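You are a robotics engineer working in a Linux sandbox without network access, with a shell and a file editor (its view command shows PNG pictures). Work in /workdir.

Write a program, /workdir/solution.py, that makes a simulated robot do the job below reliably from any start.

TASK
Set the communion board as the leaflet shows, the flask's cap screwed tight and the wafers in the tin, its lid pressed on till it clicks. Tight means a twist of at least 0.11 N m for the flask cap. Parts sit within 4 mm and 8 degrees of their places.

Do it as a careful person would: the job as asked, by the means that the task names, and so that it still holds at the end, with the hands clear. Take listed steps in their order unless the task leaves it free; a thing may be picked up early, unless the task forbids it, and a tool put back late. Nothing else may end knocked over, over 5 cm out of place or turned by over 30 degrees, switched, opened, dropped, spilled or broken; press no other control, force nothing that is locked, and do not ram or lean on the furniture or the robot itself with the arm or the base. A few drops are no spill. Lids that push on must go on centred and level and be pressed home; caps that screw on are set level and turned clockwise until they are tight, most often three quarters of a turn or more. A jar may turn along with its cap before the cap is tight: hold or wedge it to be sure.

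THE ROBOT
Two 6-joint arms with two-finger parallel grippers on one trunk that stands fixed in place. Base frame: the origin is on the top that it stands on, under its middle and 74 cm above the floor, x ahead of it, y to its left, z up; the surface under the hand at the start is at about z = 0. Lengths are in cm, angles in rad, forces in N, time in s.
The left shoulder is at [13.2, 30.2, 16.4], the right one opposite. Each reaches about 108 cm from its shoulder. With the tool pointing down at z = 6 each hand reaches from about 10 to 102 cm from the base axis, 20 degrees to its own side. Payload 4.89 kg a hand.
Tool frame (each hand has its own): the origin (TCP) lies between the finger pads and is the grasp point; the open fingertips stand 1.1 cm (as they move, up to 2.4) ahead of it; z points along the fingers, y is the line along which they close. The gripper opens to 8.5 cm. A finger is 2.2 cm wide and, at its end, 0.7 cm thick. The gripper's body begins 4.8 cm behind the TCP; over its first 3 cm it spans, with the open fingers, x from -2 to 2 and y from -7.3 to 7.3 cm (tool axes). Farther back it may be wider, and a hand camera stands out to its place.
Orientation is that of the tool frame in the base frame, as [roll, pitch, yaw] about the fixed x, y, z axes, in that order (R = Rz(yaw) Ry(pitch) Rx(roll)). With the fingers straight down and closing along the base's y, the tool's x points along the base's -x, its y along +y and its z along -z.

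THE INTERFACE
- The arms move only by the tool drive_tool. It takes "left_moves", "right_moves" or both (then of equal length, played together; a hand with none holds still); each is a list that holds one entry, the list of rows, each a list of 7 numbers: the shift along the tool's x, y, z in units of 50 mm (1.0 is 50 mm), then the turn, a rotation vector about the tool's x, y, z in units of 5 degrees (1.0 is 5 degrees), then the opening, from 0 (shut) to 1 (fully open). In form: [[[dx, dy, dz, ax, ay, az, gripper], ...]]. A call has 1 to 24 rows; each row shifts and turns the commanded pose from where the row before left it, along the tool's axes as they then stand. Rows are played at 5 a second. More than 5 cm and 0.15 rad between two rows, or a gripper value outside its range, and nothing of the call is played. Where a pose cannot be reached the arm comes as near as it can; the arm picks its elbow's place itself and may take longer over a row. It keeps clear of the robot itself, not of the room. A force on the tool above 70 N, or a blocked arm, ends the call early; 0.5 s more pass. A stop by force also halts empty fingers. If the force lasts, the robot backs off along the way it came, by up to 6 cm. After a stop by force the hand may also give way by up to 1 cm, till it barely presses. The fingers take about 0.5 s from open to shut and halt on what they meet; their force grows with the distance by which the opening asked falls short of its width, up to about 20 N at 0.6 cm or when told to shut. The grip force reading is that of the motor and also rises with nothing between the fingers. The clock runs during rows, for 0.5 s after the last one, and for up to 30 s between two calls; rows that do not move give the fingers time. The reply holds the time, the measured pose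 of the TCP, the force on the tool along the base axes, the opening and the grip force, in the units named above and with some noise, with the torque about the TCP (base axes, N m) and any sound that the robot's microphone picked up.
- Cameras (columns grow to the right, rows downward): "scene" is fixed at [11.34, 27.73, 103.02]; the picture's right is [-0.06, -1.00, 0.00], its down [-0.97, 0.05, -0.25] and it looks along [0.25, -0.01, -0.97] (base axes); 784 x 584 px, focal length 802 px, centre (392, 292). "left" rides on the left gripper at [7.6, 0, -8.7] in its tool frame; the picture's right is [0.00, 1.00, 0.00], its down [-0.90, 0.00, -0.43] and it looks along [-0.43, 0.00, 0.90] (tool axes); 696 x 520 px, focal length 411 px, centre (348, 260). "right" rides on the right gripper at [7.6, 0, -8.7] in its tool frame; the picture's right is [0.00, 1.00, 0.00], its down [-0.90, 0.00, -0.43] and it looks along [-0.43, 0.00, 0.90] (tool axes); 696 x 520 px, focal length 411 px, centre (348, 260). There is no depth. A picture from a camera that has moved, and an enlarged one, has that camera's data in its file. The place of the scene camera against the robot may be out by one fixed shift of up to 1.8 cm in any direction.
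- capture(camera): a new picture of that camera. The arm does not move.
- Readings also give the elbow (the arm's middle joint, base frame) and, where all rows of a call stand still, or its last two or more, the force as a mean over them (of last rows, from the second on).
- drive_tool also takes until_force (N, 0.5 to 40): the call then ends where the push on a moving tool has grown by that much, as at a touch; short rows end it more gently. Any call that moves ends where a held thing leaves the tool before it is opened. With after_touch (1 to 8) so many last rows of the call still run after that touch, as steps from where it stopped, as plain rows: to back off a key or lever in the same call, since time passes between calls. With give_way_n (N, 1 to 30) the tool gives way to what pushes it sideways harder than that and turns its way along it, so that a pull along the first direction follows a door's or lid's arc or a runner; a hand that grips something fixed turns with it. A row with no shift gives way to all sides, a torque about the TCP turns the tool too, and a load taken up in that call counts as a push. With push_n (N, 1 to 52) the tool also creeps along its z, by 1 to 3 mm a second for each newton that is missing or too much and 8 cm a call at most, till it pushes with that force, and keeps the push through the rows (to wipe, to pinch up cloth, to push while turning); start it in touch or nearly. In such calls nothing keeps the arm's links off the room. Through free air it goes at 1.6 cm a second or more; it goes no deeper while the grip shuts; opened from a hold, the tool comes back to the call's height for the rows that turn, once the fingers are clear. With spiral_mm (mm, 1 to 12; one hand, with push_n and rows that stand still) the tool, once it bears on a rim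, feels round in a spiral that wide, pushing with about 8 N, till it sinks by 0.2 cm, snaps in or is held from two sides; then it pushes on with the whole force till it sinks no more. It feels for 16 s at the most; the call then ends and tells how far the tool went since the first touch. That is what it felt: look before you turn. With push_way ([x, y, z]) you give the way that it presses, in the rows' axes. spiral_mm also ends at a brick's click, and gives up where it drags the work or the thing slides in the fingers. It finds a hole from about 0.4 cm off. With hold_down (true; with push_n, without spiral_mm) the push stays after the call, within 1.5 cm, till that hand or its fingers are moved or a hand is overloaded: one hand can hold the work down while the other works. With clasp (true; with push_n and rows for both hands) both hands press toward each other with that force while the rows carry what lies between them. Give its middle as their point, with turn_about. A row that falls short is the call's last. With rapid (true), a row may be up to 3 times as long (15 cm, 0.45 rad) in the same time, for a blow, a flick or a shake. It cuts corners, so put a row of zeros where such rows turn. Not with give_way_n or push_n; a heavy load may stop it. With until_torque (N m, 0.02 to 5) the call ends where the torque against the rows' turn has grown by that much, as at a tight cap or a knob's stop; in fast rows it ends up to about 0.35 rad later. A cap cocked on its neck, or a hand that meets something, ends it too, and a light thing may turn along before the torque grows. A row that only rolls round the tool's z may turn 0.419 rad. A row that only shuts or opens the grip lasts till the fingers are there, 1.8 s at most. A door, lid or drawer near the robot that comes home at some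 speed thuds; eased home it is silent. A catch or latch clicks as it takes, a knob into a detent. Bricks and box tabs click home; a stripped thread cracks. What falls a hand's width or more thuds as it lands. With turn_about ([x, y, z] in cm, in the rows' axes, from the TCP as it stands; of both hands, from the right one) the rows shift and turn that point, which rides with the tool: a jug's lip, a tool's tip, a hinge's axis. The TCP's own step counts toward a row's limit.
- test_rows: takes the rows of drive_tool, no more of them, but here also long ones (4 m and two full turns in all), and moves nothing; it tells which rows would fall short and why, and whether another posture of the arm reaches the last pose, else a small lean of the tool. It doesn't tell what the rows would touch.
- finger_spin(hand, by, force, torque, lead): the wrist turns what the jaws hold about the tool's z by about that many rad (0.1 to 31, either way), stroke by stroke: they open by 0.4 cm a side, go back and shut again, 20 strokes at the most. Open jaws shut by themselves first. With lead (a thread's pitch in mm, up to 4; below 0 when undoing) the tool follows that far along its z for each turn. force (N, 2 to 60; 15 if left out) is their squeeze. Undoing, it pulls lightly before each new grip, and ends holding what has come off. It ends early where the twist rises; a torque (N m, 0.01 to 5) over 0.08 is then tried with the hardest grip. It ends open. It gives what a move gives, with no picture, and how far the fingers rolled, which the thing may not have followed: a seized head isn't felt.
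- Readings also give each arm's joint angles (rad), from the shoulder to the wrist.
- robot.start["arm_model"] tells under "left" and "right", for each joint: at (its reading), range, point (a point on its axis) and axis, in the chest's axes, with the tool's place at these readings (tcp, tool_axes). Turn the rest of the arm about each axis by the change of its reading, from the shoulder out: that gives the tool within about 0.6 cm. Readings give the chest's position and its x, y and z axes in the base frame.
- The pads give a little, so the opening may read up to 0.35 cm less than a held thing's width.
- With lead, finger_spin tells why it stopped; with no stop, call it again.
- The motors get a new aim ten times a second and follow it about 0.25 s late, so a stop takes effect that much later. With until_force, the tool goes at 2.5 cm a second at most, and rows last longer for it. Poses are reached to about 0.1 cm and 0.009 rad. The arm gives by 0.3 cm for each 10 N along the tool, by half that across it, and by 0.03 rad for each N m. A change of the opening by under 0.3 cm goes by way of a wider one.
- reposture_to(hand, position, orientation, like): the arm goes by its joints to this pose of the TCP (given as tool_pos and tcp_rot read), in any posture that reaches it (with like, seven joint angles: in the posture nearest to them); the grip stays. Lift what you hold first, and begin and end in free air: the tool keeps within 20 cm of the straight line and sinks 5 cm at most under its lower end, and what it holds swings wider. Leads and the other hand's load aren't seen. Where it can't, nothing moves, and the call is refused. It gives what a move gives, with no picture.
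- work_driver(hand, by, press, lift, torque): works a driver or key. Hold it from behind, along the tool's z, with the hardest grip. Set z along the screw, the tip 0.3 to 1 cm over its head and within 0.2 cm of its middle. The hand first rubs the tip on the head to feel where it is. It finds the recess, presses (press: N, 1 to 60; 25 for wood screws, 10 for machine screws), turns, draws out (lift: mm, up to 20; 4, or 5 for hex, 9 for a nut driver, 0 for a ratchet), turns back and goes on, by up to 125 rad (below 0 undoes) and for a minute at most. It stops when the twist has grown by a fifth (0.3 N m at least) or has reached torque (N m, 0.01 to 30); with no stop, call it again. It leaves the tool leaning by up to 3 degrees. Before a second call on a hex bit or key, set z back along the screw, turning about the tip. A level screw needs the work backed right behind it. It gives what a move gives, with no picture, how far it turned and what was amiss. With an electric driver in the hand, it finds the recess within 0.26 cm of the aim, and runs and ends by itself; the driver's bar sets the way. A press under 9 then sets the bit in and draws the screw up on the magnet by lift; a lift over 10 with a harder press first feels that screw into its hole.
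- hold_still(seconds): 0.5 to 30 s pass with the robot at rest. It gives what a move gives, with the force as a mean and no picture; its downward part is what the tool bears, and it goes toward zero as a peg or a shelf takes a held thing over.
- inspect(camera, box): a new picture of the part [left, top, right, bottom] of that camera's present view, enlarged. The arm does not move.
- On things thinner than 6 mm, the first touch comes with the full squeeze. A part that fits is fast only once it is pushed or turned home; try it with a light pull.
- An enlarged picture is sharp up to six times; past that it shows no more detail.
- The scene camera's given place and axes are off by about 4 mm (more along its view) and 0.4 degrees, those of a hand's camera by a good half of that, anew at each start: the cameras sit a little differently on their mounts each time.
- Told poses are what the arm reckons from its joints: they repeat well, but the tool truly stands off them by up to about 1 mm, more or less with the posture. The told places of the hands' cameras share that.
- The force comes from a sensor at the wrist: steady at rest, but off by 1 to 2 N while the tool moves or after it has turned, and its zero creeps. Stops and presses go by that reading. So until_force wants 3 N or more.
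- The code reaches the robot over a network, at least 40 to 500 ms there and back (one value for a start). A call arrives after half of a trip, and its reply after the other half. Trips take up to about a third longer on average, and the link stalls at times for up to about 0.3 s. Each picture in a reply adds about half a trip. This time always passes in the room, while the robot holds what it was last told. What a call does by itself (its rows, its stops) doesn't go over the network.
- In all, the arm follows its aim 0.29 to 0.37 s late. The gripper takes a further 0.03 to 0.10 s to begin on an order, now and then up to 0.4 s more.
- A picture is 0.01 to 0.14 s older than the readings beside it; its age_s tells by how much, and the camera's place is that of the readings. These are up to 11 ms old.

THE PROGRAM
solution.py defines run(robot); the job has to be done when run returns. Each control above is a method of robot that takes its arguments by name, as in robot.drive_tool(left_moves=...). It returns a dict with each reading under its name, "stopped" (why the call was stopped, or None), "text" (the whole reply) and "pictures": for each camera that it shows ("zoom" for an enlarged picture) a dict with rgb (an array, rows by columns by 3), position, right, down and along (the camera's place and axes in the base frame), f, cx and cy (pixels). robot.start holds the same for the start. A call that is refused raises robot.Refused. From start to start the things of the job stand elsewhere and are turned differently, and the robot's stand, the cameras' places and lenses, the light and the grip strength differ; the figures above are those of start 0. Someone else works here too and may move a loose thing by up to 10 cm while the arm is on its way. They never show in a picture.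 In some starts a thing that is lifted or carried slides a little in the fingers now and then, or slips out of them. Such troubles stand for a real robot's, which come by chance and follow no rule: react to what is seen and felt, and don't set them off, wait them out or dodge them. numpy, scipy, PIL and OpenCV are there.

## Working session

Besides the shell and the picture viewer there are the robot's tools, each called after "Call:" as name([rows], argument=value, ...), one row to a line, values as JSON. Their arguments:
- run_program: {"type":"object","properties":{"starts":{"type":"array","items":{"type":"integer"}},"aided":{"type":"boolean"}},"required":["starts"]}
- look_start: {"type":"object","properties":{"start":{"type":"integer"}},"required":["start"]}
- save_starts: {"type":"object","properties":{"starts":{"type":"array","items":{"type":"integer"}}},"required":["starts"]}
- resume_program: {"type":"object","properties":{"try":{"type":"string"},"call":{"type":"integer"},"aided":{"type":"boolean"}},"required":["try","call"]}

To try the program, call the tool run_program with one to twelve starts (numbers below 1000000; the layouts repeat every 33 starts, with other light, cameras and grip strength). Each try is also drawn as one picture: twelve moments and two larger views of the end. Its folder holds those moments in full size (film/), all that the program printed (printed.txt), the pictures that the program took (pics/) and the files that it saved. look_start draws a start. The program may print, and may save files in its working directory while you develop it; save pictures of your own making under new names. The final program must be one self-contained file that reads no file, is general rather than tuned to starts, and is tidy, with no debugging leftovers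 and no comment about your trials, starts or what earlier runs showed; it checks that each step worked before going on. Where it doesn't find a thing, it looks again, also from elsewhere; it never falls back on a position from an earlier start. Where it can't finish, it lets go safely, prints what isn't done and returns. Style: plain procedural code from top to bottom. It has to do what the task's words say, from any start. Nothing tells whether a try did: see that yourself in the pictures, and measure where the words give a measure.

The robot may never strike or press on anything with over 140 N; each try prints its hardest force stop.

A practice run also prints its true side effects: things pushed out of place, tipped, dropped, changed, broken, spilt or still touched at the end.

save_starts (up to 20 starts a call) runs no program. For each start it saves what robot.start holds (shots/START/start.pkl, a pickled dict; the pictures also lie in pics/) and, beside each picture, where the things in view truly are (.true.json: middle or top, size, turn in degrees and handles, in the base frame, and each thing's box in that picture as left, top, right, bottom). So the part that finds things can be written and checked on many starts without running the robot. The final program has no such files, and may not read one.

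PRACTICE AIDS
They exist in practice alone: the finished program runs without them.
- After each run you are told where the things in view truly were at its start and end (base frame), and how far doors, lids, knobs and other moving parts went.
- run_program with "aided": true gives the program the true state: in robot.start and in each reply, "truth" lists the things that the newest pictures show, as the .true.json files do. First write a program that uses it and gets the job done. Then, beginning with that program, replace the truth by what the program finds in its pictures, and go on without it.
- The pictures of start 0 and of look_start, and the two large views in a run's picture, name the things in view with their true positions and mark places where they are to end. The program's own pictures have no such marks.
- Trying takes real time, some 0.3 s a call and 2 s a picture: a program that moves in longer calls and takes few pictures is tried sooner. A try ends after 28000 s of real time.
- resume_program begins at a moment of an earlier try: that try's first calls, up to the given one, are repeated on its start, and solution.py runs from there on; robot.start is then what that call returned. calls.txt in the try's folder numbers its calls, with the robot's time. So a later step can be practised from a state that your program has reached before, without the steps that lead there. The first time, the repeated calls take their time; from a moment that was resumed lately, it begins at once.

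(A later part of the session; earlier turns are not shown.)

```bash
cd /workdir && cat src/3_shapes.py src/4_see.py
```

```text
# ---------------------------------------------------------------- shapes of the kit

def blocks_of(kind):
    return KIT[kind].get("cones") or KIT[kind]["boxes"]


def is_round(kind):
    return "cones" in KIT[kind]


def height_of(kind):
    return max(block[1] for block in blocks_of(kind))


def radius_of(kind):
    return max(max(block[2:]) for block in blocks_of(kind))


def middle_of(kind, pose):
    return placed(pose, [[0, 0, height_of(kind) / 2]])[..., 0, :]


def distance_to(kind, pose, points):
    """How far points lie outside a thing, taken as solid; negative inside."""
    x, y, z = np.moveaxis((points - pose[:3]) @ axes_of(pose), -1, 0)
    nearest = np.inf
    for bottom, top, one, two in blocks_of(kind):
        beyond = [np.maximum(bottom - z, z - top)]
        if is_round(kind):
            beyond.append(np.hypot(x, y) - np.interp(z, [bottom, top], [one, two]))
        else:
            beyond += [abs(x) - one, abs(y) - two]
        outside = np.sqrt(sum(np.maximum(part, 0) ** 2 for part in beyond))
        nearest = np.minimum(nearest, outside + np.minimum(np.max(beyond, 0), 0))
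    return nearest


def edge_rows(points, along, one, two, sharp=1.0):
    """Edge samples as rows: point, direction, the normals of the faces that meet there, and whether it is a crease."""
    rows = np.concatenate(np.broadcast_arrays(points, along, one, two), -1).reshape(-1, 12)
    return np.column_stack([rows, np.full(len(rows), sharp)])


def spokes(count=36, turn=0.0):
    angles = (np.arange(count) + turn) * 2 * np.pi / count
    return np.stack([np.cos(angles), np.sin(angles), 0 * angles], -1)


def box_edges(middle, half):
    rows = []
    for a, b, c in (np.roll(np.eye(3), turn, 0) for turn in range(3)):
        run = np.linspace(-1, 1, int(np.clip(half @ a * 6, 2, 40)) + 2)[1:-1, None] * a
        rows += [edge_rows(middle + (run + p * b + q * c) * half, a, p * b, q * c) for p in (-1, 1) for q in (-1, 1)]
    return np.concatenate(rows)


@lru_cache(None)
def edges_of(kind):
    """Every line of a thing that can show in a picture."""
    out, around, rows = spokes(), spokes(turn=9), []
    for bottom, top, one, two in blocks_of(kind):
        if not is_round(kind):
            rows.append(box_edges((bottom + top) / 2 * UP, np.array([one, two, (top - bottom) / 2])))
            continue
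        low, high, slope = one * out + bottom * UP, two * out + top * UP, (one - two) / (top - bottom) * UP
        side = np.linspace(low, high, int((top - bottom) / 0.35) + 2)[1:-1]
        rows += [edge_rows(low, around, out + slope, -UP), edge_rows(high, around, out + slope, UP),
                 edge_rows(side, high - low, spokes(turn=-0.5) + slope, spokes(turn=0.5) + slope, 0.0)]
    rows += [edge_rows(radius * out + z * UP, around, UP, UP) for radius, z in KIT[kind].get("rings", [])]
    if kind == "board":
        for down in (0, CHAMFER):
            rows += [edge_rows((radius - down) * out + [u, v, BOARD_TOP - down], around, UP, UP)
                     for u, v, radius in ROUND_RECESSES]
            square = box_edges([*SQUARE_RECESS[:2], BOARD_TOP - down], np.append(np.subtract(SQUARE_RECESS[2:], down), 0))
            rows.append(square[square[:, 8] + square[:, 11] > 0])
    return np.concatenate(rows)


@lru_cache(None)
def core_of(kind):
    """Points spread through a thing."""
    radius = radius_of(kind)
    points = np.random.default_rng(0).uniform([-radius, -radius, 0], [radius, radius, height_of(kind)], (4000, 3))
    return points[distance_to(kind, np.zeros(5), points) < -0.15][:48]


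def resting(kind, x, y, support=0.0, yaw=0.0, tilt=0.0):
    """The pose of a part that rests on a level surface with its middle over this point."""
    pose = np.array([0, 0, 0, yaw, tilt], float)
    pose[:3] = *([x, y] - middle_of(kind, pose)[:2]), support - placed(pose, edges_of(kind)[:, :3])[:, 2].min()
    return pose


def top_of(kind, pose):
    return placed(pose, edges_of(kind)[:, :3])[:, 2].max()


def part_at(hand_poses, hold):
    """Where a held part is, given its pose in the hand's frame."""
    return np.concatenate([placed(hand_poses, hold[None, :3])[..., 0, :], hand_poses[..., 3:] + hold[3:]], -1)


def hand_for(part_poses, hold):
    """Where the hand must be for its part to be at these poses."""
    poses = part_poses - hold * [0, 0, 0, 1, 1]
    return poses + part_poses - part_at(poses, hold)


# ---------------------------------------------------------------- pictures

def robot_balls(cell):
    """The whole robot as it now stands."""
    balls = [beads(a, b, r + 1.5, 16) for a, b, r in TRUNK]
    for hand in SIDE:
        pose = hand_pose(cell, hand)
        balls += [links_of(posture(cell, hand, pose[None]), "column", "shoulder", "upper", "fore", "wrist")[0],
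                  carried(pose, hand_balls(finger_gap(cell, hand)))]
    return np.concatenate(balls)


def free_range(cell, view, shape):
    """For each pixel, how far the camera sees before the robot is in the way."""
    rows, columns = np.mgrid[1.5:shape[0]:4, 1.5:shape[1]:4]
    rays = np.dstack([columns - view["centre"][0], rows - view["centre"][1], np.full(rows.shape, view["f"])])
    rays = np.float32(rays @ view["axes"].T / np.linalg.norm(rays, axis=-1, keepdims=True))
    reach = np.full(rows.shape, 999, np.float32)
    for *centre, radius in robot_balls(cell):
        offset = np.float32(centre - view["position"])
        away = np.linalg.norm(offset)
        if away > radius + 3:
            hit = rays @ offset > np.sqrt(away ** 2 - radius ** 2)
            reach[hit] = np.minimum(reach[hit], away)
    reach = cv2.morphologyEx(reach, cv2.MORPH_OPEN, cv2.getStructuringElement(cv2.MORPH_ELLIPSE, (11, 11)))
    return cv2.resize(reach, shape[::-1], interpolation=cv2.INTER_NEAREST)


def table_tint(cell, camera, tint, bright):
    """The colour in which this camera shows the table top: the commonest green of its pictures so far."""
    red, blue = tint[::3, ::3][bright[::3, ::3]].T
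    green = (0.6 * red + 0.4 * blue < -0.05) & (blue < 0.06)
    counts, ticks, _ = np.histogram2d(red[green], blue[green], np.arange(-0.35, 0.15, 0.005))
    cell["greens"][camera] = cell["greens"].get(camera, 0) + ndimage.gaussian_filter(counts, 3)
    return ticks[list(np.unravel_index(cell["greens"][camera].argmax(), counts.shape))] + 0.0025


def view_of(cell, camera, picture):
    """Work a picture up into what the finders use: colour masks, edges and the camera's place."""
    turn, _, back = np.linalg.svd(np.array([picture["right"], picture["down"], picture["along"]], float).T)
    view = {"camera": camera, "told": (np.array(picture["position"], float), turn @ back), "f": picture["f"],
            "centre": np.array([picture["cx"], picture["cy"]]) - 0.5}
    view = remounted(view, cell["mount"].get(camera, np.zeros(6)))
    rgb = np.asarray(picture["rgb"], np.float32)
    view["range"] = free_range(cell, view, rgb.shape[:2])

    soft = np.log(cv2.GaussianBlur(rgb, (0, 0), 1.2) + 8)
    tint, bright = soft[..., ::2] - soft[..., 1:2], soft.max(-1) > np.log(36)
    red, blue = np.moveaxis(tint - np.float32(table_tint(cell, camera, tint, bright)), -1, 0)
    for name, ((r0, b0), (r1, b1), width) in COLOURS.items():
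        share = np.clip(((red - r0) * (r1 - r0) + (blue - b0) * (b1 - b0)) / ((r1 - r0) ** 2 + (b1 - b0) ** 2), 0, 1)
        near = (red - r0 - share * (r1 - r0)) ** 2 + (blue - b0 - share * (b1 - b0)) ** 2 < width ** 2
        view[name] = np.uint8(near & bright)

    shade = np.log(cv2.GaussianBlur(rgb, (0, 0), 0.7) + 20)
    view["shade"] = np.dstack([shade.mean(-1), shade[..., 0] - shade[..., 1], 0.7 * (shade[..., 2] - shade[..., 1])])
    gx, gy = (cv2.Sobel(view["shade"], -1, *order, scale=1 / 8) for order in ((1, 0), (0, 1)))
    xx, yy, xy = (cv2.GaussianBlur((a * b).sum(-1), (0, 0), 1.2) for a, b in ((gx, gx), (gy, gy), (gx, gy)))
    view["grain"] = np.dstack([xx - yy, 2 * xy]) / (xx + yy + 0.03 ** 2)[..., None]
    return view


def remounted(view, fix):
    """The same view with the camera shifted and turned a little on its mount."""
    position, axes = view["told"]
    return dict(view, position=position + axes @ fix[:3], axes=axes @ Rotation.from_rotvec(fix[3:]).as_matrix())


def project(view, points):
    seen = (points - view["position"]) @ view["axes"]
    return view["f"] * seen[..., :2] / np.maximum(seen[..., 2:], 0.5) + view["centre"]


def sample(image, pixels):
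    """Values of an image at a table of pixels; zero outside it."""
    return cv2.remap(image, np.float32(np.clip(pixels, -9, 9999)), None, cv2.INTER_LINEAR)


def in_sight(view, points):
    """Which of a table of points lie in the picture and are not hidden by the robot."""
    return sample(view["range"], project(view, points)) > np.linalg.norm(points - view["position"], axis=-1)


# ---------------------------------------------------------------- matching shapes to pictures

def clear_of(view, points, things):
    """Which points are not hidden by these things."""
    sight = view["position"] - points
    rays = points + np.geomspace(0.3, 11, 14)[:, None, None] * sight / np.linalg.norm(sight, axis=1, keepdims=True)
    clear = np.ones(len(points), bool)
    for thing in things:
        clear &= distance_to(thing["kind"], thing["pose"], rays).min(0) > -0.04
    return clear


def outline(view, kind, pose, others=()):
    """The lines of a thing that show in a view: points in its own frame, and their normals in the picture."""
    rows = edges_of(kind)
    sight = (view["position"] - pose[:3]) @ axes_of(pose) - rows[:, :3]
    one, two = (sight * rows[:, 6:9]).sum(1) > 0, (sight * rows[:, 9:12]).sum(1) > 0
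    rows = rows[np.where(rows[:, 12] > 0, one | two, one ^ two)]
    rows = rows[clear_of(view, placed(pose, rows[:, :3]), [*others, {"kind": kind, "pose": pose}])]
    points = placed(pose, rows[:, :3])
    along = project(view, placed(pose, rows[:, :3] + 0.01 * rows[:, 3:6])) - project(view, points)
    return rows[:, :3], along[:, ::-1] * [1, -1] / (np.linalg.norm(along, axis=1, keepdims=True) + 1e-9)


def likeness(views, kind, pose, shifts=np.zeros((1, 3)), others=()):
    """How well edges and colour agree with a thing at this pose plus each shift, and how well it is in sight."""
    total, weight = np.zeros(len(shifts)), np.zeros(len(shifts))
    core = placed(pose, core_of(kind)) + shifts[:, None]
    for view in views:
        if not in_sight(view, core[::7]).any():
            continue
        points, normals = outline(view, kind, pose, others)
        if len(points) < 8:
            continue
        points = placed(pose, points) + shifts[:, None]
        shown = in_sight(view, points)
        core_shown = in_sight(view, core) & clear_of(view, placed(pose, core_of(kind)), others)
        grain = sample(view["grain"], project(view, points))
        agree = grain[..., 0] * (normals[:, 0] ** 2 - normals[:, 1] ** 2) + grain[..., 1] * 2 * normals.prod(1)
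        edges = (agree * shown).sum(1) / (shown.sum(1) + 1)
        colour = (sample(view[KIT[kind]["colour"]], project(view, core)) * core_shown).sum(1) / (core_shown.sum(1) + 1)
        sharpness = min(1.5, view["f"] / np.linalg.norm(pose[:3] - view["position"]) / 10)
        worth = shown.mean(1) * core_shown.mean(1) * sharpness ** 2
        total += worth * edges * np.clip(colour / 0.6, 0, 1)
        weight += worth
    return total / (weight + 0.05), weight


def nearest_edges(view, kind, pose, reach, others):
    """Pair a thing's outline with the edges found within reach (pixels) across it."""
    points, normals = outline(view, kind, pose, others)
    if len(points) == 0:
        return points, normals, normals, np.zeros(0)
    pixels, shown = project(view, placed(pose, points)), in_sight(view, placed(pose, points)[None])[0]
    steps = np.arange(-reach - 1, reach + 1.1, 0.5)
    across = pixels[:, None] + steps[:, None] * normals[:, None]
    shown &= sample(view["range"], across).min(1) > 0
    profile = sum(sample(view["shade"], across + aside * normals[:, None, ::-1] * [1, -1]) for aside in (-1.5, 0, 1.5))
    slope = np.linalg.norm(profile[:, 2:] - profile[:, :-2], axis=-1) / 3
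    before, here, after, steps = slope[:, :-2], slope[:, 1:-1], slope[:, 2:], steps[2:-2]
    merit = ((here > before) & (here >= after)) * here ** 2 / (here ** 2 + 0.04 ** 2) * np.exp(-(steps / reach) ** 2)
    best = np.arange(len(points)), merit.argmax(1)
    offset = (steps + 0.25 * (after - before) / np.maximum(2 * here - before - after, 1e-6))[best]
    keep = shown & (merit[best] > 0.05)
    return points[keep], normals[keep], (pixels + offset[:, None] * normals)[keep], merit[best][keep]


def fit(layout, start, spread, reaches=(6, 4, 2.5, 1.5, 1.5), others=()):
    """Adjust values, each expected within its spread, till outlines lie on the edges in the pictures.

    layout(values) lists (view, kind, pose).
    """
    start, spread = np.array(start, float), np.array(spread, float)
    values = start.copy()
    for reach in reaches:
        pairs = [nearest_edges(view, kind, pose, reach, others) for view, kind, pose in layout(values)]
        merit = np.concatenate([pair[3] for pair in pairs])
        misses = [np.concatenate([((project(view, placed(pose, points)) - found) * normals).sum(1)
                                  for (view, _, pose), (points, normals, found, _) in zip(layout(trial), pairs)])
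                  for trial in [values, *(values + 0.01 * np.diag(spread))]]
        slopes, step = (np.array(misses[1:]) - misses[0]) / 0.01, np.zeros(len(values))
        for _ in range(4):
            weighted = slopes * merit / (1 + ((misses[0] + step @ slopes) / (0.4 * reach)) ** 2) / 4
            step = -np.linalg.solve(weighted @ slopes.T + np.eye(len(values)),
                                    weighted @ misses[0] + (values - start) / spread)
        values = values + step * spread
    return values


def fit_pose(views, kind, pose, spread=(1, 1, 0.001, 0.2, 0.001), **options):
    """Refine a thing's pose; by default it only slides and turns on what it stands on."""
    return fit(lambda values: [(view, kind, values) for view in views], pose, spread, **options)


# ---------------------------------------------------------------- finding things

def ground_grid(low, high, step, z):
    x, y = np.meshgrid(np.arange(low[0], high[0], step), np.arange(low[1], high[1], step), indexing="ij")
    return np.dstack([x, y, np.full(x.shape, z)])


def nearby(reach):
    """Level shifts on a fine grid."""
    return ground_grid((-reach, -reach), (reach + 0.01, reach + 0.01), 1 / 14, 0).reshape(-1, 3)


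def share_of(views, colour, points):
    """For a table of points, in what share of the views that see them they show this colour."""
    shown = [in_sight(view, points) for view in views]
    hits = sum(sample(view[colour], project(view, points)) * seen for view, seen in zip(views, shown))
    return hits / np.maximum(sum(shown), 1)


def find_board(views, others=()):
    """The board's pose and how well it matches."""
    grid = ground_grid(*WORK_AREA, 0.5, BOARD_TOP)
    evidence = np.float32(share_of(views, "wood", grid) - share_of(views, "table", grid))
    patch, guesses = ground_grid((-15, -15), (15.1, 15.1), 0.5, 1.2), []
    for yaw in np.arange(0, np.pi, np.pi / 60):
        stencil = np.clip(0.5 - 2 * distance_to("board", np.array([0, 0, 0, yaw, 0]), patch), 0, 1)
        cover = cv2.filter2D(evidence, -1, np.float32(stencil), borderType=cv2.BORDER_CONSTANT)
        guesses.append((cover.max(), *grid.reshape(-1, 3)[cover.argmax(), :2], yaw))
    _, x, y, yaw = max(guesses)
    poses = [fit_pose(views, "board", [x, y, 0, yaw + turn, 0], reaches=(12, 8, 5, 3, 2), others=others)
             for turn in (0, np.pi)]
    scores = [likeness(views, "board", pose, others=others)[0][0] for pose in poses]
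    return poses[np.argmax(scores)], max(scores)


def has_hole(views, kind, pose):
    """Whether a dark spot shows in the middle of a thing's top, as on a nut that is otherwise much like the cap."""
    disc = [pose[0], pose[1], top_of(kind, pose)] + np.linspace(0.1, 0.8, 8)[:, None, None] * spokes(12)
    shades = [sample(view["shade"], project(view, disc))[..., 0] for view in views if in_sight(view, disc).all()]
    return np.median([np.median(shade[5:]) - shade[:4].min() for shade in shades] or [0]) > 0.35


def candidates(views, kind, ground, tilt=0.0, count=8):
    """The likeliest poses of a part that rests at this tilt over one of these points: (score, weight, pose)."""
    upright_round = is_round(kind) and abs(np.sin(tilt)) < 0.01
    yaws = [0.0] if upright_round else np.arange(0, np.pi if tilt == 0 else 2 * np.pi, np.pi / 12)
    probe = 0.9 * height_of(kind) if upright_round else middle_of(kind, resting(kind, 0, 0, tilt=tilt))[2]
    spots = np.concatenate([part[share_of(views, KIT[kind]["colour"], part[None] + probe * UP)[0] > 0.4]
                            for part in np.array_split(ground, len(ground) // 30000 + 1)])
    tiles, guesses = (spots // [6, 6, 1]) @ [1, 100, 10000], []
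    for tile in np.unique(tiles):
        group = spots[tiles == tile]
        for yaw in yaws:
            pose = resting(kind, *group.mean(0), yaw, tilt)
            scores = likeness(views, kind, pose, group - group.mean(0))[0]
            guesses += [(scores[index], group[index], pose + [*(group[index] - group.mean(0)), 0, 0])
                        for index in np.argsort(-scores)[:12] if scores[index] > 0.15]
    taken, found = [], []
    for _, spot, pose in sorted(guesses, key=lambda guess: -guess[0]):
        if len(taken) < count and all(np.linalg.norm(spot - other) > 2 for other in taken):
            taken.append(spot)
            near = [view for view in views if in_sight(view, spot[None, None] + probe * UP)[0, 0]] or views
            pose = fit_pose(near, kind, pose, reaches=(4, 2.5, 1.5))
            score, weight = likeness(views, kind, pose)
            found.append((score[0], weight[0], pose))
    return sorted(found, key=lambda entry: -entry[0])
```

```bash
cd /workdir && cat src/5_plan.py
```

```text
# ---------------------------------------------------------------- what is in the way

def carve(cell, view):
    """What lies between a camera and bare table top is empty: lower the map of unknown clutter accordingly."""
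    bare = cv2.erode(cv2.medianBlur(view["table"], 7), np.ones((3, 3))) * (view["range"] > 900)
    for z in range(0, CLUTTER_TOP, 2):
        empty = sample(bare, project(view, ground_grid(*WORK_AREA, 1.0, z))) > 0
        cell["clutter"][empty] = np.minimum(cell["clutter"][empty], z)


def chart_clutter(cell):
    """Strike the known things from the clutter map and work out the distance to the rest.

    Only the leaflets stand over 10 cm high, and they lean away from the robot: clutter is taken to
    rise no faster than they do from its near edge, and not to fall again behind.
    """
    ground = ground_grid(*WORK_AREA, 1.0, 0)
    for thing in cell["things"]:
        for z in (1.0, 2.8):
            cell["clutter"][distance_to(thing["kind"], thing["pose"], ground + z * UP) < 1.6] = 0
    for base in cell["base"].values():
        cell["clutter"][np.linalg.norm(ground[..., :2] - base[:2], axis=-1) < 10] = 0
    heights, depth, highest = ndimage.grey_opening(cell["clutter"], 2), 0, 0
    for row in heights:
        depth, highest = (depth + 1) * (row > 0), np.maximum(highest, row) * (row > 0)
        row[:] = np.minimum(highest, np.maximum(10, 1.4 * depth + 2))
    solid = np.arange(CLUTTER_TOP + 10) < heights[..., None]
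    cell["leeway"] = ndimage.distance_transform_edt(~solid) - ndimage.distance_transform_edt(solid)


def clutter_gap(cell, balls):
    index = np.moveaxis(balls[..., :3] - [*WORK_AREA[0], 0], -1, 0)
    return (ndimage.map_coordinates(cell["leeway"], index, order=1, mode="nearest") - balls[..., 3]).min(-1)


def thing_gaps(things, balls):
    """For each thing and each set of balls, their least distance, counted up to 5 cm."""
    gaps = np.full((len(things) + 1, *balls.shape[:-1]), 5.0)
    for gap, thing in zip(gaps, things):
        kind, pose = thing["kind"], thing["pose"]
        apart = np.linalg.norm(balls[..., :3] - middle_of(kind, pose), axis=-1) - balls[..., 3]
        near = apart < 1.2 * radius_of(kind) + height_of(kind) / 2 + 5
        gap[near] = np.minimum(distance_to(kind, pose, balls[near][:, :3]) - balls[near][:, 3], 5)
    return gaps.min(-1)


def others_than(cell, thing):
    return [other for other in cell["things"] if other is not thing]


def part_balls(kind):
    points = edges_of(kind)[:, :3]
    points = points[::len(points) // 60 | 1]
    return np.column_stack([points, np.zeros(len(points))])


def moving_balls(cell, hand, poses, gap):
    """The hand and the arm's outer links, these with an allowance for their housings."""
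    arm = posture(cell, hand, poses)
    links = [(arm["upper"][:, 4:], 2.5), (arm["fore"], 3.5), (arm["wrist"], 1.3)]
    return np.concatenate([carried(poses, hand_balls(gap)), *[balls + [0, 0, 0, more] for balls, more in links]], 1)


def swing_range(cell, hand):
    """The headings between which an arm can swing without the low end of its upper arm sweeping over something.

    A tall part that has not been seen yet may stand behind the left arm, or anywhere before any part has been.
    """
    now, ends, limits = heading_of(cell, hand), (-3.0, 3.0), []
    if hand == "left" and {"cross", "flask"} - cell["seen"]:
        ends = (-3.0 if cell["seen"] else now, max(now, cell["first heading"]))
    for end in ends:
        headings = np.linspace(now, end, 60)
        arm = posture(cell, hand, np.array([park_pose(cell, hand, heading) for heading in headings]))
        gaps = thing_gaps(cell["things"], np.concatenate([arm["shoulder"], arm["upper"][:, :1] + [0, 0, 0, 3.8]], 1))
        clear = (gaps > np.minimum(0.5, gaps[:, :1] - 0.01)).all(0)
        limits.append(headings[np.cumprod(clear).sum() - 1])
    return limits


def within_reach(cell, hand, poses, limits):
    arm = posture(cell, hand, poses)
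    return arm["ok"] & (limits[0] - 0.02 < arm["heading"]) & (arm["heading"] < limits[1] + 0.02)


# ---------------------------------------------------------------- getting about

def crossing(base, start, end, bulge, hump):
    """Poses from start to end: straight if the bulge is None, else round the arm's base and bulging to one side."""
    fine, swell = np.linspace(start, end, 200), np.sin(np.linspace(0, np.pi, 200))
    fine[:, 2] += hump * swell
    if bulge is not None:
        one, two = complex(*(start[:2] - base[:2])), complex(*(end[:2] - base[:2]))
        arc = np.linspace(abs(one), abs(two), 200) * np.exp(1j * np.linspace(np.angle(one), np.angle(two), 200))
        arc += 1j * bulge * swell * np.exp(1j * np.angle(two - one))
        fine[:, :2] = base[:2] + np.column_stack([arc.real, arc.imag])
    change = np.diff(fine, axis=0)
    rows = np.maximum(np.linalg.norm(change[:, :3], axis=1) / 3.5, np.linalg.norm(change[:, 3:], axis=1) / 0.11)
    marks = np.linspace(0, rows.sum(), int(rows.sum()) + 2)[1:-1]
    return [*fine[1:][np.searchsorted(rows.cumsum(), marks)], end]


def routes(cell, hand, start, goal):
    """Ways from start to goal as (length, rise, crossing, descent), the shorter first.  An empty hand goes high."""
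    levels = [{z, z + 2.5, z + 5, *[level for level in (12, CRUISE, 24, 34, 48) if level > min(z, 30)]}
              for z in (start[2], goal[2])]
    span, shapes = np.linalg.norm(goal[:2] - start[:2]), []
    for first, last, bulge, hump in product(*levels, (None, 0, -8, 8, -17, 17), (0, 6)):
        length = abs(first - start[2]) + np.hypot(span, last - first) + abs(last - goal[2]) + hump + abs(bulge or 0)
        length += 3 * (hand not in cell["load"]) * (max(CRUISE - first, 0) + max(CRUISE - last, 0))
        shapes.append((length, raised(start, first - start[2]), raised(goal, last - goal[2]), bulge, hump))
    for length, first, last, bulge, hump in sorted(shapes, key=lambda shape: shape[0]):
        yield (length, steps_to(start, first, 3), crossing(cell["base"][hand], first, last, bulge, hump),
               steps_to(last, goal, 3))


def route_risk(cell, hand, poses, aloft, gap):
    """What it costs, as a length, to pass things and clutter as closely as these poses do; infinite if too close."""
    balls, load = moving_balls(cell, hand, poses, gap), cell["load"].get(hand)
    if load:
        balls = np.concatenate([balls, carried(part_at(poses, load["hold"]), part_balls(load["kind"]))], 1)
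    known = np.minimum(thing_gaps(cell["things"], balls).min(0), (balls[..., 2] - balls[..., 3]).min(1))
    unknown = clutter_gap(cell, balls)
    for risk, margin, doubt in ((0, 2.0, 2.0), (25, 1.3, 1.0), (60, 0.6, 0.3), (150, 0.6, -2.0)):
        if (known[aloft].min() > margin and known.min() > min(known[0], known[-1], 0.6) - 0.3
                and unknown[aloft].min() > doubt and unknown.min() > min(unknown[0], unknown[-1], doubt) - 0.5):
            return risk
    return np.inf


def find_route(cell, hand, goal):
    """Poses that lead to the goal with room to spare, or None."""
    start, goal, other = hand_pose(cell, hand), unwound(cell, hand, goal)[0], hand_pose(cell, OTHER[hand])
    gap, limits = max(finger_gap(cell, hand), cell["gap"][hand]), swing_range(cell, hand)
    start_room, goal_room = self_clearance(cell, hand, np.array([start, goal]), gap, other)
    needed, best, least = min(SELF_MARGIN - 1, start_room - 0.2), None, np.inf
    for length, rise, over, descent in routes(cell, hand, start, goal):
        if length >= least or goal_room < max(SELF_MARGIN - 0.5, needed):
            break
        poses = np.array([start, *rise, *over, *descent])
        if not within_reach(cell, hand, poses[2:], limits).all():
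            continue
        cost = length + route_risk(cell, hand, poses, slice(len(rise), -len(descent)), gap)
        if cost < least and (room := self_clearance(cell, hand, poses[2:], gap, other).min()) > needed:
            cost += 30 * max(min(SELF_MARGIN + 0.3, start_room, goal_room) - room, 0)
            if cost < least and robot_agrees(cell, hand, poses[1:]):
                best, least = [*rise, rise[-1], *over, over[-1], *descent], cost
            elif cost < least:
                needed = min(room, needed + 0.4) + 0.1
    return best


def travel(cell, hand, goal, route=None):
    """Take the hand to a pose, gently if it carries something.  A pose that it fails to get to is shunned."""
    route = route or find_route(cell, hand, goal)
    if route and hand in cell["load"]:
        route = [pose for pair in zip([hand_pose(cell, hand), *route], route) for pose in steps_to(*pair, 2.0)]
    if route is None or play(cell, hand, rows_through(cell, hand, route), rest=1):
        if hand in cell["load"] and not is_holding(cell, hand):
            raise Setback(f"the {cell['load'][hand]['kind']} slipped out of the fingers")
        cell["shunned"][hand].append(goal)
        raise Setback(f"the {hand} hand {'was stopped on its' if route else 'has no clear'} way to {goal[:3].round()}")


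def parking_places(cell, hand):
    """Where an idle arm may wait, each place with its cost, cheapest first.  It stays put while the other carries."""
    if cell["load"]:
        return [(0.0, hand_pose(cell, hand))]
    now, limits = heading_of(cell, hand), swing_range(cell, hand)
    parks = [(price, np.clip(heading, *limits)) for heading, price in PARKS[hand]]
    parks = sorted((price + 0.5 * (abs(heading - now) > 0.1), heading) for price, heading in parks)
    return [(price, park_pose(cell, hand, heading)) for price, heading in parks]


def crowding(cell, hand, poses, gap, things):
    """For each pose, a cost that grows as the arm nears things or its limits; infinite beyond them."""
    balls, arm, limits = moving_balls(cell, hand, poses, gap), posture(cell, hand, poses), swing_range(cell, hand)
    gaps, unknown = thing_gaps(things, balls), clutter_gap(cell, balls)
    cost = 4 * np.exp(-np.maximum(gaps, 0) / 0.5).sum(0) + 3 * np.exp(-unknown / 1.2)
    cost += 3 * (abs(arm["roll"]) > 2.75) + 4 * (abs(arm["heading"][:, None] - limits).min(1) < 0.04)
    cost += 0.12 * abs(arm["roll"] - posture(cell, hand, hand_pose(cell, hand)[None])["roll"])
    for pose in cell["shunned"][hand]:
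        alike = np.abs(axes_of(poses) - axes_of(pose)).max(axis=(1, 2)) < 0.4
        cost += 6 * alike * (np.linalg.norm(poses[:, :2] - pose[:2], axis=1) < 3)
    usable = within_reach(cell, hand, poses, limits) & (gaps.min(0) > 0.1) & (unknown > -2)
    return np.where(usable & ((balls[..., 2] - 1.2 * balls[..., 3]).min(1) > 0.1), cost, np.inf)


def choose(cell, hand, stations, limit=np.inf):
    """Take one pose at each station, and a waiting place for the other arm that leaves room for them all.

    A station is (poses, their costs, finger gap, how far above them the hand must also get).
    Returns (cost, waiting place, the index of the pose at each station), or None if nothing is cheaper than the limit.
    """
    best = None
    for price, park in parking_places(cell, OTHER[hand]):
        if price + sum(station[1].min() for station in stations) >= limit:
            break
        chosen = []
        for poses, costs, gap, lift in stations:
            order = np.argsort(costs)[:np.isfinite(costs).sum()]
            room = np.minimum(*(self_clearance(cell, hand, raised(poses[order], up), gap, park) for up in (0, lift)))
            totals = np.where(room > SELF_MARGIN, costs[order] + 3 * np.exp(SELF_MARGIN - room), np.inf)
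            chosen.append(order[totals.argmin()])
            price += totals.min()
        if price < limit:
            best, limit = (price, park, chosen), price
    return best


def go_to(cell, hand, goal, park):
    """Send the other arm to its waiting place, making way for it if need be, and this hand to its goal."""
    other = OTHER[hand]
    if np.linalg.norm(hand_pose(cell, other)[:3] - park[:3]) > 2:
        if not find_route(cell, other, park):
            travel(cell, hand, parking_places(cell, hand)[0][1])
        travel(cell, other, park)
    cell["worker"] = hand
    travel(cell, hand, goal)


def go_to_best(cell, hand, poses, costs=0.0, lift=0.0):
    """Bring the hand above the best of these poses, and return that pose's index."""
    gap = max(finger_gap(cell, hand), cell["gap"][hand])
    costs = costs + crowding(cell, hand, raised(poses, lift), gap, cell["things"])
    choice = choose(cell, hand, [(poses, costs, gap, lift)])
    if choice is None:
        raise Setback(f"the {hand} hand cannot get to {np.round(poses[:, :3].mean(0))}")
    _, park, (index,) = choice
    go_to(cell, hand, raised(poses[index], lift), park)
    return index


# ---------------------------------------------------------------- choosing grips

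def turns_of(kind, pose):
    """All the poses that leave a part standing or lying just as it is in this one, keeping the tilt."""
    if abs(np.sin(pose[4])) > 0.01:
        return pose[None]
    return pose + np.outer(np.arange(0, 2 * np.pi, np.pi / 12 if is_round(kind) else np.pi), [0, 0, 0, 1, 0])


def hold_for(kind, lean, ends, shift=0.0):
    """The part's pose in the hand, leaning this much, gripped as deeply as both ends of its trip allow; or None.

    Each end is (the part's tilt there, how far above its lowest point the fingertips must stay).
    With a shift the part is held near a corner of the pads, which gets them into tighter places.
    """
    width, height, bite = GRIP[kind]
    bite = min(bite, 0.8) if shift else bite
    for tilt, clear in ends:
        above, slant = resting(kind, 0, 0, tilt=tilt)[2] + height * np.cos(tilt) - clear, np.sin(tilt - lean)
        bite = min(bite, (above - 1.1 * abs(slant) + shift * slant) / max(np.cos(tilt - lean), 0.1))
    if bite < (0.45 if is_round(kind) else 0.0):
        return None
    return np.array([shift - height * np.sin(lean), 0, bite - tip_ahead(width) - height * np.cos(lean), 0, lean])


def fingertip_height(poses, gap):
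    return poses[..., 2] - tip_ahead(gap) * np.cos(poses[..., 4]) - 1.1 * abs(np.sin(poses[..., 4]))


def landing_poses(kind, hold, goal):
    """The hand's poses for each of the goal's: the part is down, or all but down with the fingertips at the rim."""
    poses = hand_for(goal["poses"], hold)
    poses[:, 2] += np.maximum(goal["ledge"] + 0.2 - fingertip_height(poses, GRIP[kind][0]), 0)
    return poses


def landing_station(cell, hand, kind, poses, goal):
    """Landing poses cost their crowding, and a little for having the camera on the side away from the board."""
    gap, camera = GRIP[kind][0] + RELEASE_ROOM, placed(poses, [[-7.6, 0, 8.7]])[:, 0, :2]
    outside = np.linalg.norm(camera - cell["board"]["pose"][:2], axis=1)
    costs = crowding(cell, hand, poses, gap, cell["things"]) + goal["costs"] + 0.04 * (outside - outside.min())
    return poses, costs, gap, goal["lift"] + 4


def look_lift(kind, pose, hand_poses):
    """How far above its gripping pose the hand stops for a last look."""
    return top_of(kind, pose) + 2.2 - fingertip_height(hand_poses, GRIP[kind][0]).min()


def bars_left_arm(cell):
    """Whether the flask's place is so near the left shoulder that this arm cannot swing past once it is set."""
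    return np.linalg.norm(seat_pose(cell, STEPS[0])[:2] - cell["base"]["left"][:2]) < 23


def plan_trip(cell, thing, goal, limit=np.inf):
    """The cheapest way to grip a part and land it at the goal, or None."""
    kind, pose, best = thing["kind"], thing["pose"], None
    width, landing = GRIP[kind][0], goal["poses"][0, 4]
    hands = ["right"] if goal["step"] and bars_left_arm(cell) else [cell["worker"], OTHER[cell["worker"]]]
    stances = [turns_of(kind, pose)]
    if len(stances[0]) == 1:
        stances.append((pose * [1, 1, 1, 1, -1] + [0, 0, 0, np.pi, 0])[None])
    clear = max(0.3, goal["ledge"] - goal["poses"][0, 2] + 0.2 - LONGEST_FALL)
    shifts = (0, 0.55, -0.55) + (0.85, -0.85, 1.1, -1.1) * (not goal["step"])
    for shift, notch, hand, stance in product(shifts, (0, 1, -1, 2, -2, 3, -3, 4, 5, 6), hands, stances):
        lean = wrap(stance[0, 4] - notch * np.pi / 12)
        tilts = wrap(np.array([stance[0, 4], landing]) - lean)
        price = (np.where(tilts > 0, 2, -3) * tilts).sum() + 5 * bool(goal["step"]) * tilts[1] ** 2 + 15 * shift ** 2
        price += 1.5 * (hand != cell["worker"]) + (hand not in cell["mount"])
        hold = hold_for(kind, lean, [(stance[0, 4], 0.3), (landing, clear)], shift)
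        if price >= limit or hold is None or not goal["tilts"][0] <= tilts[1] <= goal["tilts"][1]:
            continue
        picks, puts = hand_for(stance, hold), landing_poses(kind, hold, goal)
        picks[:, 4], puts[:, 4] = tilts
        stations = [(picks, crowding(cell, hand, picks, width + GRIP_ROOM, others_than(cell, thing)),
                     width + GRIP_ROOM, look_lift(kind, pose, picks))]
        if not choose(cell, hand, stations, limit - price):
            continue
        if choice := choose(cell, hand, [*stations, landing_station(cell, hand, kind, puts, goal)], limit - price):
            limit = price + choice[0]
            best = {"cost": limit, "hand": hand, "park": choice[1], "pick": picks[choice[2][0]],
                    "hold": hold, "goal": goal}
    return best
```

```bash
cd /workdir && cat src/6_stock.py
```

```text
# ---------------------------------------------------------------- keeping track of things

def look(cell, hand):
    view = view_of(cell, hand, cell["robot"].capture(camera=hand)["pictures"][hand])
    if not cell["load"]:
        carve(cell, view)
        cell["views"] = cell["views"][-17:] + [view]
    return view


def loose_parts(cell, kind=""):
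    return [thing for thing in cell["things"]
            if thing["kind"] in GRIP and "step" not in thing and thing["kind"].endswith(kind)]


def missing_kinds(cell):
    have = [thing["kind"].split()[-1] for thing in [*cell["things"], *cell["load"].values()]]
    return [kind for kind in GRIP if have.count(kind) < sum(step[0] == kind for step in STEPS)]


def seat_pose(cell, step):
    _, place, foot, _ = step
    board = cell["board"]["pose"]
    return np.array([*placed(board, [[*place, foot]])[0], board[3], 0])


def seated_part(cell, step, hand):
    """A step's part as it sits when it has just been set in its place.  A cover has yet to be made fast."""
    pose = raised(seat_pose(cell, step), THREAD_LENGTH * (step[0] == "cap"))
    return {"kind": step[0], "pose": pose, "step": step, "set by": hand, "fast": step[0] not in COVERS}


def part_of(cell, step):
    return next((thing for thing in cell["things"] if thing.get("step") == step), None)


def open_steps(cell):
    done = [thing["step"] for thing in cell["things"] if thing.get("fast")]
    return [step for step in STEPS if step not in done]


def set_board(cell, pose):
    """Note where the board is, and with it what has been set on it."""
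    cell["board"]["pose"] = pose * [1, 1, 1, 1, 0]
    for thing in cell["things"]:
        if "step" in thing:
            thing["pose"][[0, 1, 3]] = seat_pose(cell, thing["step"])[[0, 1, 3]]


def open_ground(cell, near=None):
    """Points of the table and the board where a part could rest: not deep inside unknown clutter."""
    low, high = WORK_AREA if near is None else (near[:2] - 22, near[:2] + 22)
    ground = ground_grid(low, high, 0.25, 0).reshape(-1, 3)
    bare = ndimage.uniform_filter(np.float32(cell["clutter"] == 0), 11)
    ground = ground[ndimage.map_coordinates(bare, (ground[:, :2] - WORK_AREA[0]).T, order=1) > 0.3]
    return ground + BOARD_TOP * UP * (distance_to("board", cell["board"]["pose"], ground + UP) < 0)[:, None]


def take_stock(cell, near=None):
    """Look through the recent pictures for the parts that are missing.  One that fell may lie, or be in its place."""
    chart_clutter(cell)
    ground, found = open_ground(cell, near), []
    for kind in missing_kinds(cell):
        fell = kind in cell["fallen"]
        points = ground[fell | (ground[:, 2] == 0)]
        ways = [(kind, 0.0)] + [(shape, tilt) for shape, tilt in LYING.items() if fell and shape.endswith(kind)]
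        for shape, tilt in ways if len(points) else ():
            found += [(score, weight, {"kind": shape, "pose": pose})
                      for score, weight, pose in candidates(cell["views"], shape, points, tilt)]
        for step in {step[1]: step for step in open_steps(cell)[::-1]}.values():
            if fell and step[0] == kind and not part_of(cell, step):
                thing = seated_part(cell, step, cell["worker"])
                scores, weights = likeness(cell["views"], kind, thing["pose"], nearby(0.25), cell["things"])
                found.append((scores.max(), weights.max() + 0.5, thing))
    for score, weight, thing in sorted(found, key=lambda entry: -entry[0]):
        kind, pose = thing["kind"], thing["pose"]
        apart = thing_gaps(cell["things"], carried(pose, np.pad(core_of(kind), [(0, 0), (0, 1)]))).min()
        if kind == "cap" and pose[4] < 0.1 and has_hole(cell["views"], kind, pose):
            continue
        sure = weight > 0.7 and score > KIT[kind]["match"] + 0.1 * max(1.5 - weight, 0)
        if kind in missing_kinds(cell) and sure and (apart > -0.1 or "step" in thing):
            cell["things"].append(thing)
            cell["seen"].add(kind)
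    chart_clutter(cell)


def lose(cell, thing, upset=False):
    """A part is not where it was; until it is found again, the ground round that place counts as taken."""
    cell["things"], cell["views"], cell["last place"] = others_than(cell, thing), [], thing["pose"]
    if upset:
        cell["fallen"].add(thing["kind"])
    around = np.linalg.norm(ground_grid(*WORK_AREA, 1.0, 0)[..., :2] - thing["pose"][:2], axis=-1) < 13
    cell["clutter"][around] = np.maximum(cell["clutter"][around], np.ceil(height_of(thing["kind"])))
    chart_clutter(cell)


def look_down_on(cell, place, height, roll):
    """A picture of a place from above, by whichever hand can take it, the wrist turned about this far."""
    for hand in sorted(SIDE, key=lambda hand: hand != cell["worker"]):
        try:
            return look_with(cell, hand, place, height, roll)
        except Setback:
            continue
    raise Setback(f"no hand can look at {np.round(place[:2])}")


def look_with(cell, hand, place, height, roll):
    level = np.arange(-12, 13, 4)
    shifts = np.array(list(product(level, level, (0, 3, 8), (0, -0.5, 0.5), [0])))
    poses = shifts + [place[0], place[1], height, 0, 0]
    poses[:, 3] += posture(cell, hand, poses)["heading"] + roll
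    if hand not in cell["load"]:
        cell["gap"][hand] = WIDE_OPEN
    go_to_best(cell, hand, poses, np.linalg.norm(shifts * [0.3, 0.3, 0.3, 3, 0], axis=1))
    return look(cell, hand)


def search(cell, kinds):
    """Look from more and more places, first where a part was last seen, till no part of these kinds is missing."""
    near = cell.pop("last place", None)
    for roll in () if near is None else (0.0, 2.1, -2.1):
        with suppress(Setback):
            look_down_on(cell, near, 24, roll)
        if roll:
            cell["fallen"].update(kinds)
        if len(cell["views"]) > 1:
            take_stock(cell, near)
        if not set(kinds) & set(missing_kinds(cell)):
            return
    for hand, pose, heading in LOOKOUTS + [("right", pose, 2.6) for pose in OVERVIEW]:
        cell["gap"][hand] = WIDE_OPEN
        with suppress(Setback):
            park = park_pose(cell, OTHER[hand], np.clip(heading, *swing_range(cell, OTHER[hand])))
            go_to(cell, hand, np.array(pose, float), park)
            look(cell, hand)
            take_stock(cell)
        if not set(kinds) & set(missing_kinds(cell)):
            return
    raise Setback("not found: " + ", ".join(missing_kinds(cell)))


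def recognise(cell, view, thing, extra=(), reach=1.0):
    """Fit a known thing to a new picture: its pose, whether it matches there, and whether it is well in sight."""
    kind, others, shifts = thing["kind"], [*others_than(cell, thing), *extra], nearby(reach)
    scores = likeness([view], kind, thing["pose"], shifts, others)[0] - 0.1 * np.linalg.norm(shifts, axis=1)
    pose = thing["pose"] + [*shifts[scores.argmax()], 0, 0]
    spread = (0.2, 0.2, 0.05 if kind == "board" else 0.001, 0.1, 0.001)
    reaches = (2.5, 1.5, 1.5) if len(turns_of(kind, pose)) > 2 else (8, 5, 3, 2, 1.5)
    pose = fit_pose([view], kind, pose, spread, reaches=reaches, others=others)
    score, weight = likeness([view], kind, pose, others=others)
    return pose, score[0] > 0.8 * KIT[kind]["match"], weight[0] > 1.3


def check_surroundings(cell, view, target):
    """Measure a part from a close picture, and see that the things round it are still there.  Raises if not."""
    pose, matches, _ = recognise(cell, view, target)
    gone = [] if matches else [target]
    for thing in [cell["board"], *loose_parts(cell)]:
        sight = view["position"] - middle_of(thing["kind"], thing["pose"])
        if thing is not target and thing["kind"] not in cell["doubted"] and np.hypot(*sight[:2]) < 1.2 * sight[2]:
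            _, matches, well_seen = recognise(cell, view, thing)
            if well_seen and not matches:
                gone.append(thing)
                cell["doubted"].add(thing["kind"])
    for thing in gone:
        relocate_board(cell) if thing is cell["board"] else lose(cell, thing)
    if gone:
        cell["views"].append(view)
        carve(cell, view)
        raise Setback(f"the {gone[0]['kind']} is not where it was")
    target["pose"] = pose


def is_seated(cell, view, thing):
    pose, matches, _ = recognise(cell, view, thing)
    return matches and np.linalg.norm(pose[:2] - thing["pose"][:2]) < (0.6 if thing["kind"] == "wafers" else 0.4)


def check_board(cell):
    """Look the board over.  A part that shows in its place from none of three sides has to be found and set again."""
    doubtful = list({thing["step"][1]: thing for thing in cell["things"] if "step" in thing}.values())
    for roll in (0.0, 2.1, -2.1):
        view = look_down_on(cell, (doubtful[0] if roll else cell["board"])["pose"], 20, roll)
        pose, matches, _ = recognise(cell, view, cell["board"])
        set_board(cell, pose) if matches else relocate_board(cell)
        doubtful = [thing for thing in doubtful if not is_seated(cell, view, thing)]
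        if not doubtful:
            return
    for thing in doubtful:
        lose(cell, thing, upset=True)
    check_board(cell)


def relocate_board(cell):
    views = []
    for roll in (0.0, 2.1, -2.1):
        views.append(look_down_on(cell, cell["board"]["pose"], 28, roll))
        pose, score = find_board(views)
        if score > KIT["board"]["match"]:
            set_board(cell, pose)
            return
    raise Setback("the board is not to be seen")


def fit_mount(cell, views, values, reaches):
    """Refine the board's pose together with the camera's shift and turn on its mount."""
    return fit(lambda trial: [(remounted(view, trial[5:]), "board", trial[:5]) for view in views], values,
               [1, 1, 0.05, 0.1, 0.001, 0.3, 0.3, 0.3, 0.006, 0.006, 0.006], reaches, others_than(cell, cell["board"]))


def calibrate(cell, hand):
    """Find how a hand's camera really sits on its mount, from pictures of the board with the wrist turned 3 ways."""
    board = cell["board"]
    views = [look_with(cell, hand, board["pose"], z, roll) for roll, z in ((2.1, 16), (0, 14), (-2.1, 16))]
    seeming = np.concatenate([recognise(cell, view, board, reach=2.0)[0][:3] for view in views])
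    effects = np.concatenate([np.hstack([np.eye(3, 2), -view["axes"]]) for view in views])
    x, y, *shift = np.linalg.lstsq(effects, seeming, rcond=None)[0]
    values = fit_mount(cell, views, [x, y, *board["pose"][2:], *shift, 0, 0, 0], (12, 8, 6, 4, 2.5, 1.5))
    for view in views:
        if likeness([remounted(view, values[5:])], "board", values[:5], others=others_than(cell, board))[0] < 0.55:
            relocate_board(cell)
            raise Setback("the board is not where it was")
    values = fit_mount(cell, [view for view in cell["views"] if view["camera"] == hand], values, (2.5, 1.5, 1.5))
    cell["mount"][hand] = values[5:]
    cell["views"] = [remounted(view, cell["mount"].get(view["camera"], np.zeros(6))) for view in cell["views"]]
    set_board(cell, values[:5])


def survey(cell):
    """Lift the left hand out of the way, look the table over with the right, and find the board and the parts."""
    cell["things"], cell["views"] = [], []
    chart_clutter(cell)
    travel(cell, "left", park_pose(cell, "left", heading_of(cell, "left")))
    for pose in OVERVIEW:
        with suppress(Setback):
            travel(cell, "right", np.array(pose, float))
            look(cell, "right")
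    if not cell["views"]:
        raise Setback("the table cannot be looked over")
    pose, score = find_board(cell["views"])
    if score < KIT["board"]["match"]:
        raise Setback("the board is not to be seen")
    cell["board"] = {"kind": "board", "pose": pose}
    cell["things"] = [cell["board"]]
    chart_clutter(cell)
    calibrate(cell, "right")
    take_stock(cell)
```

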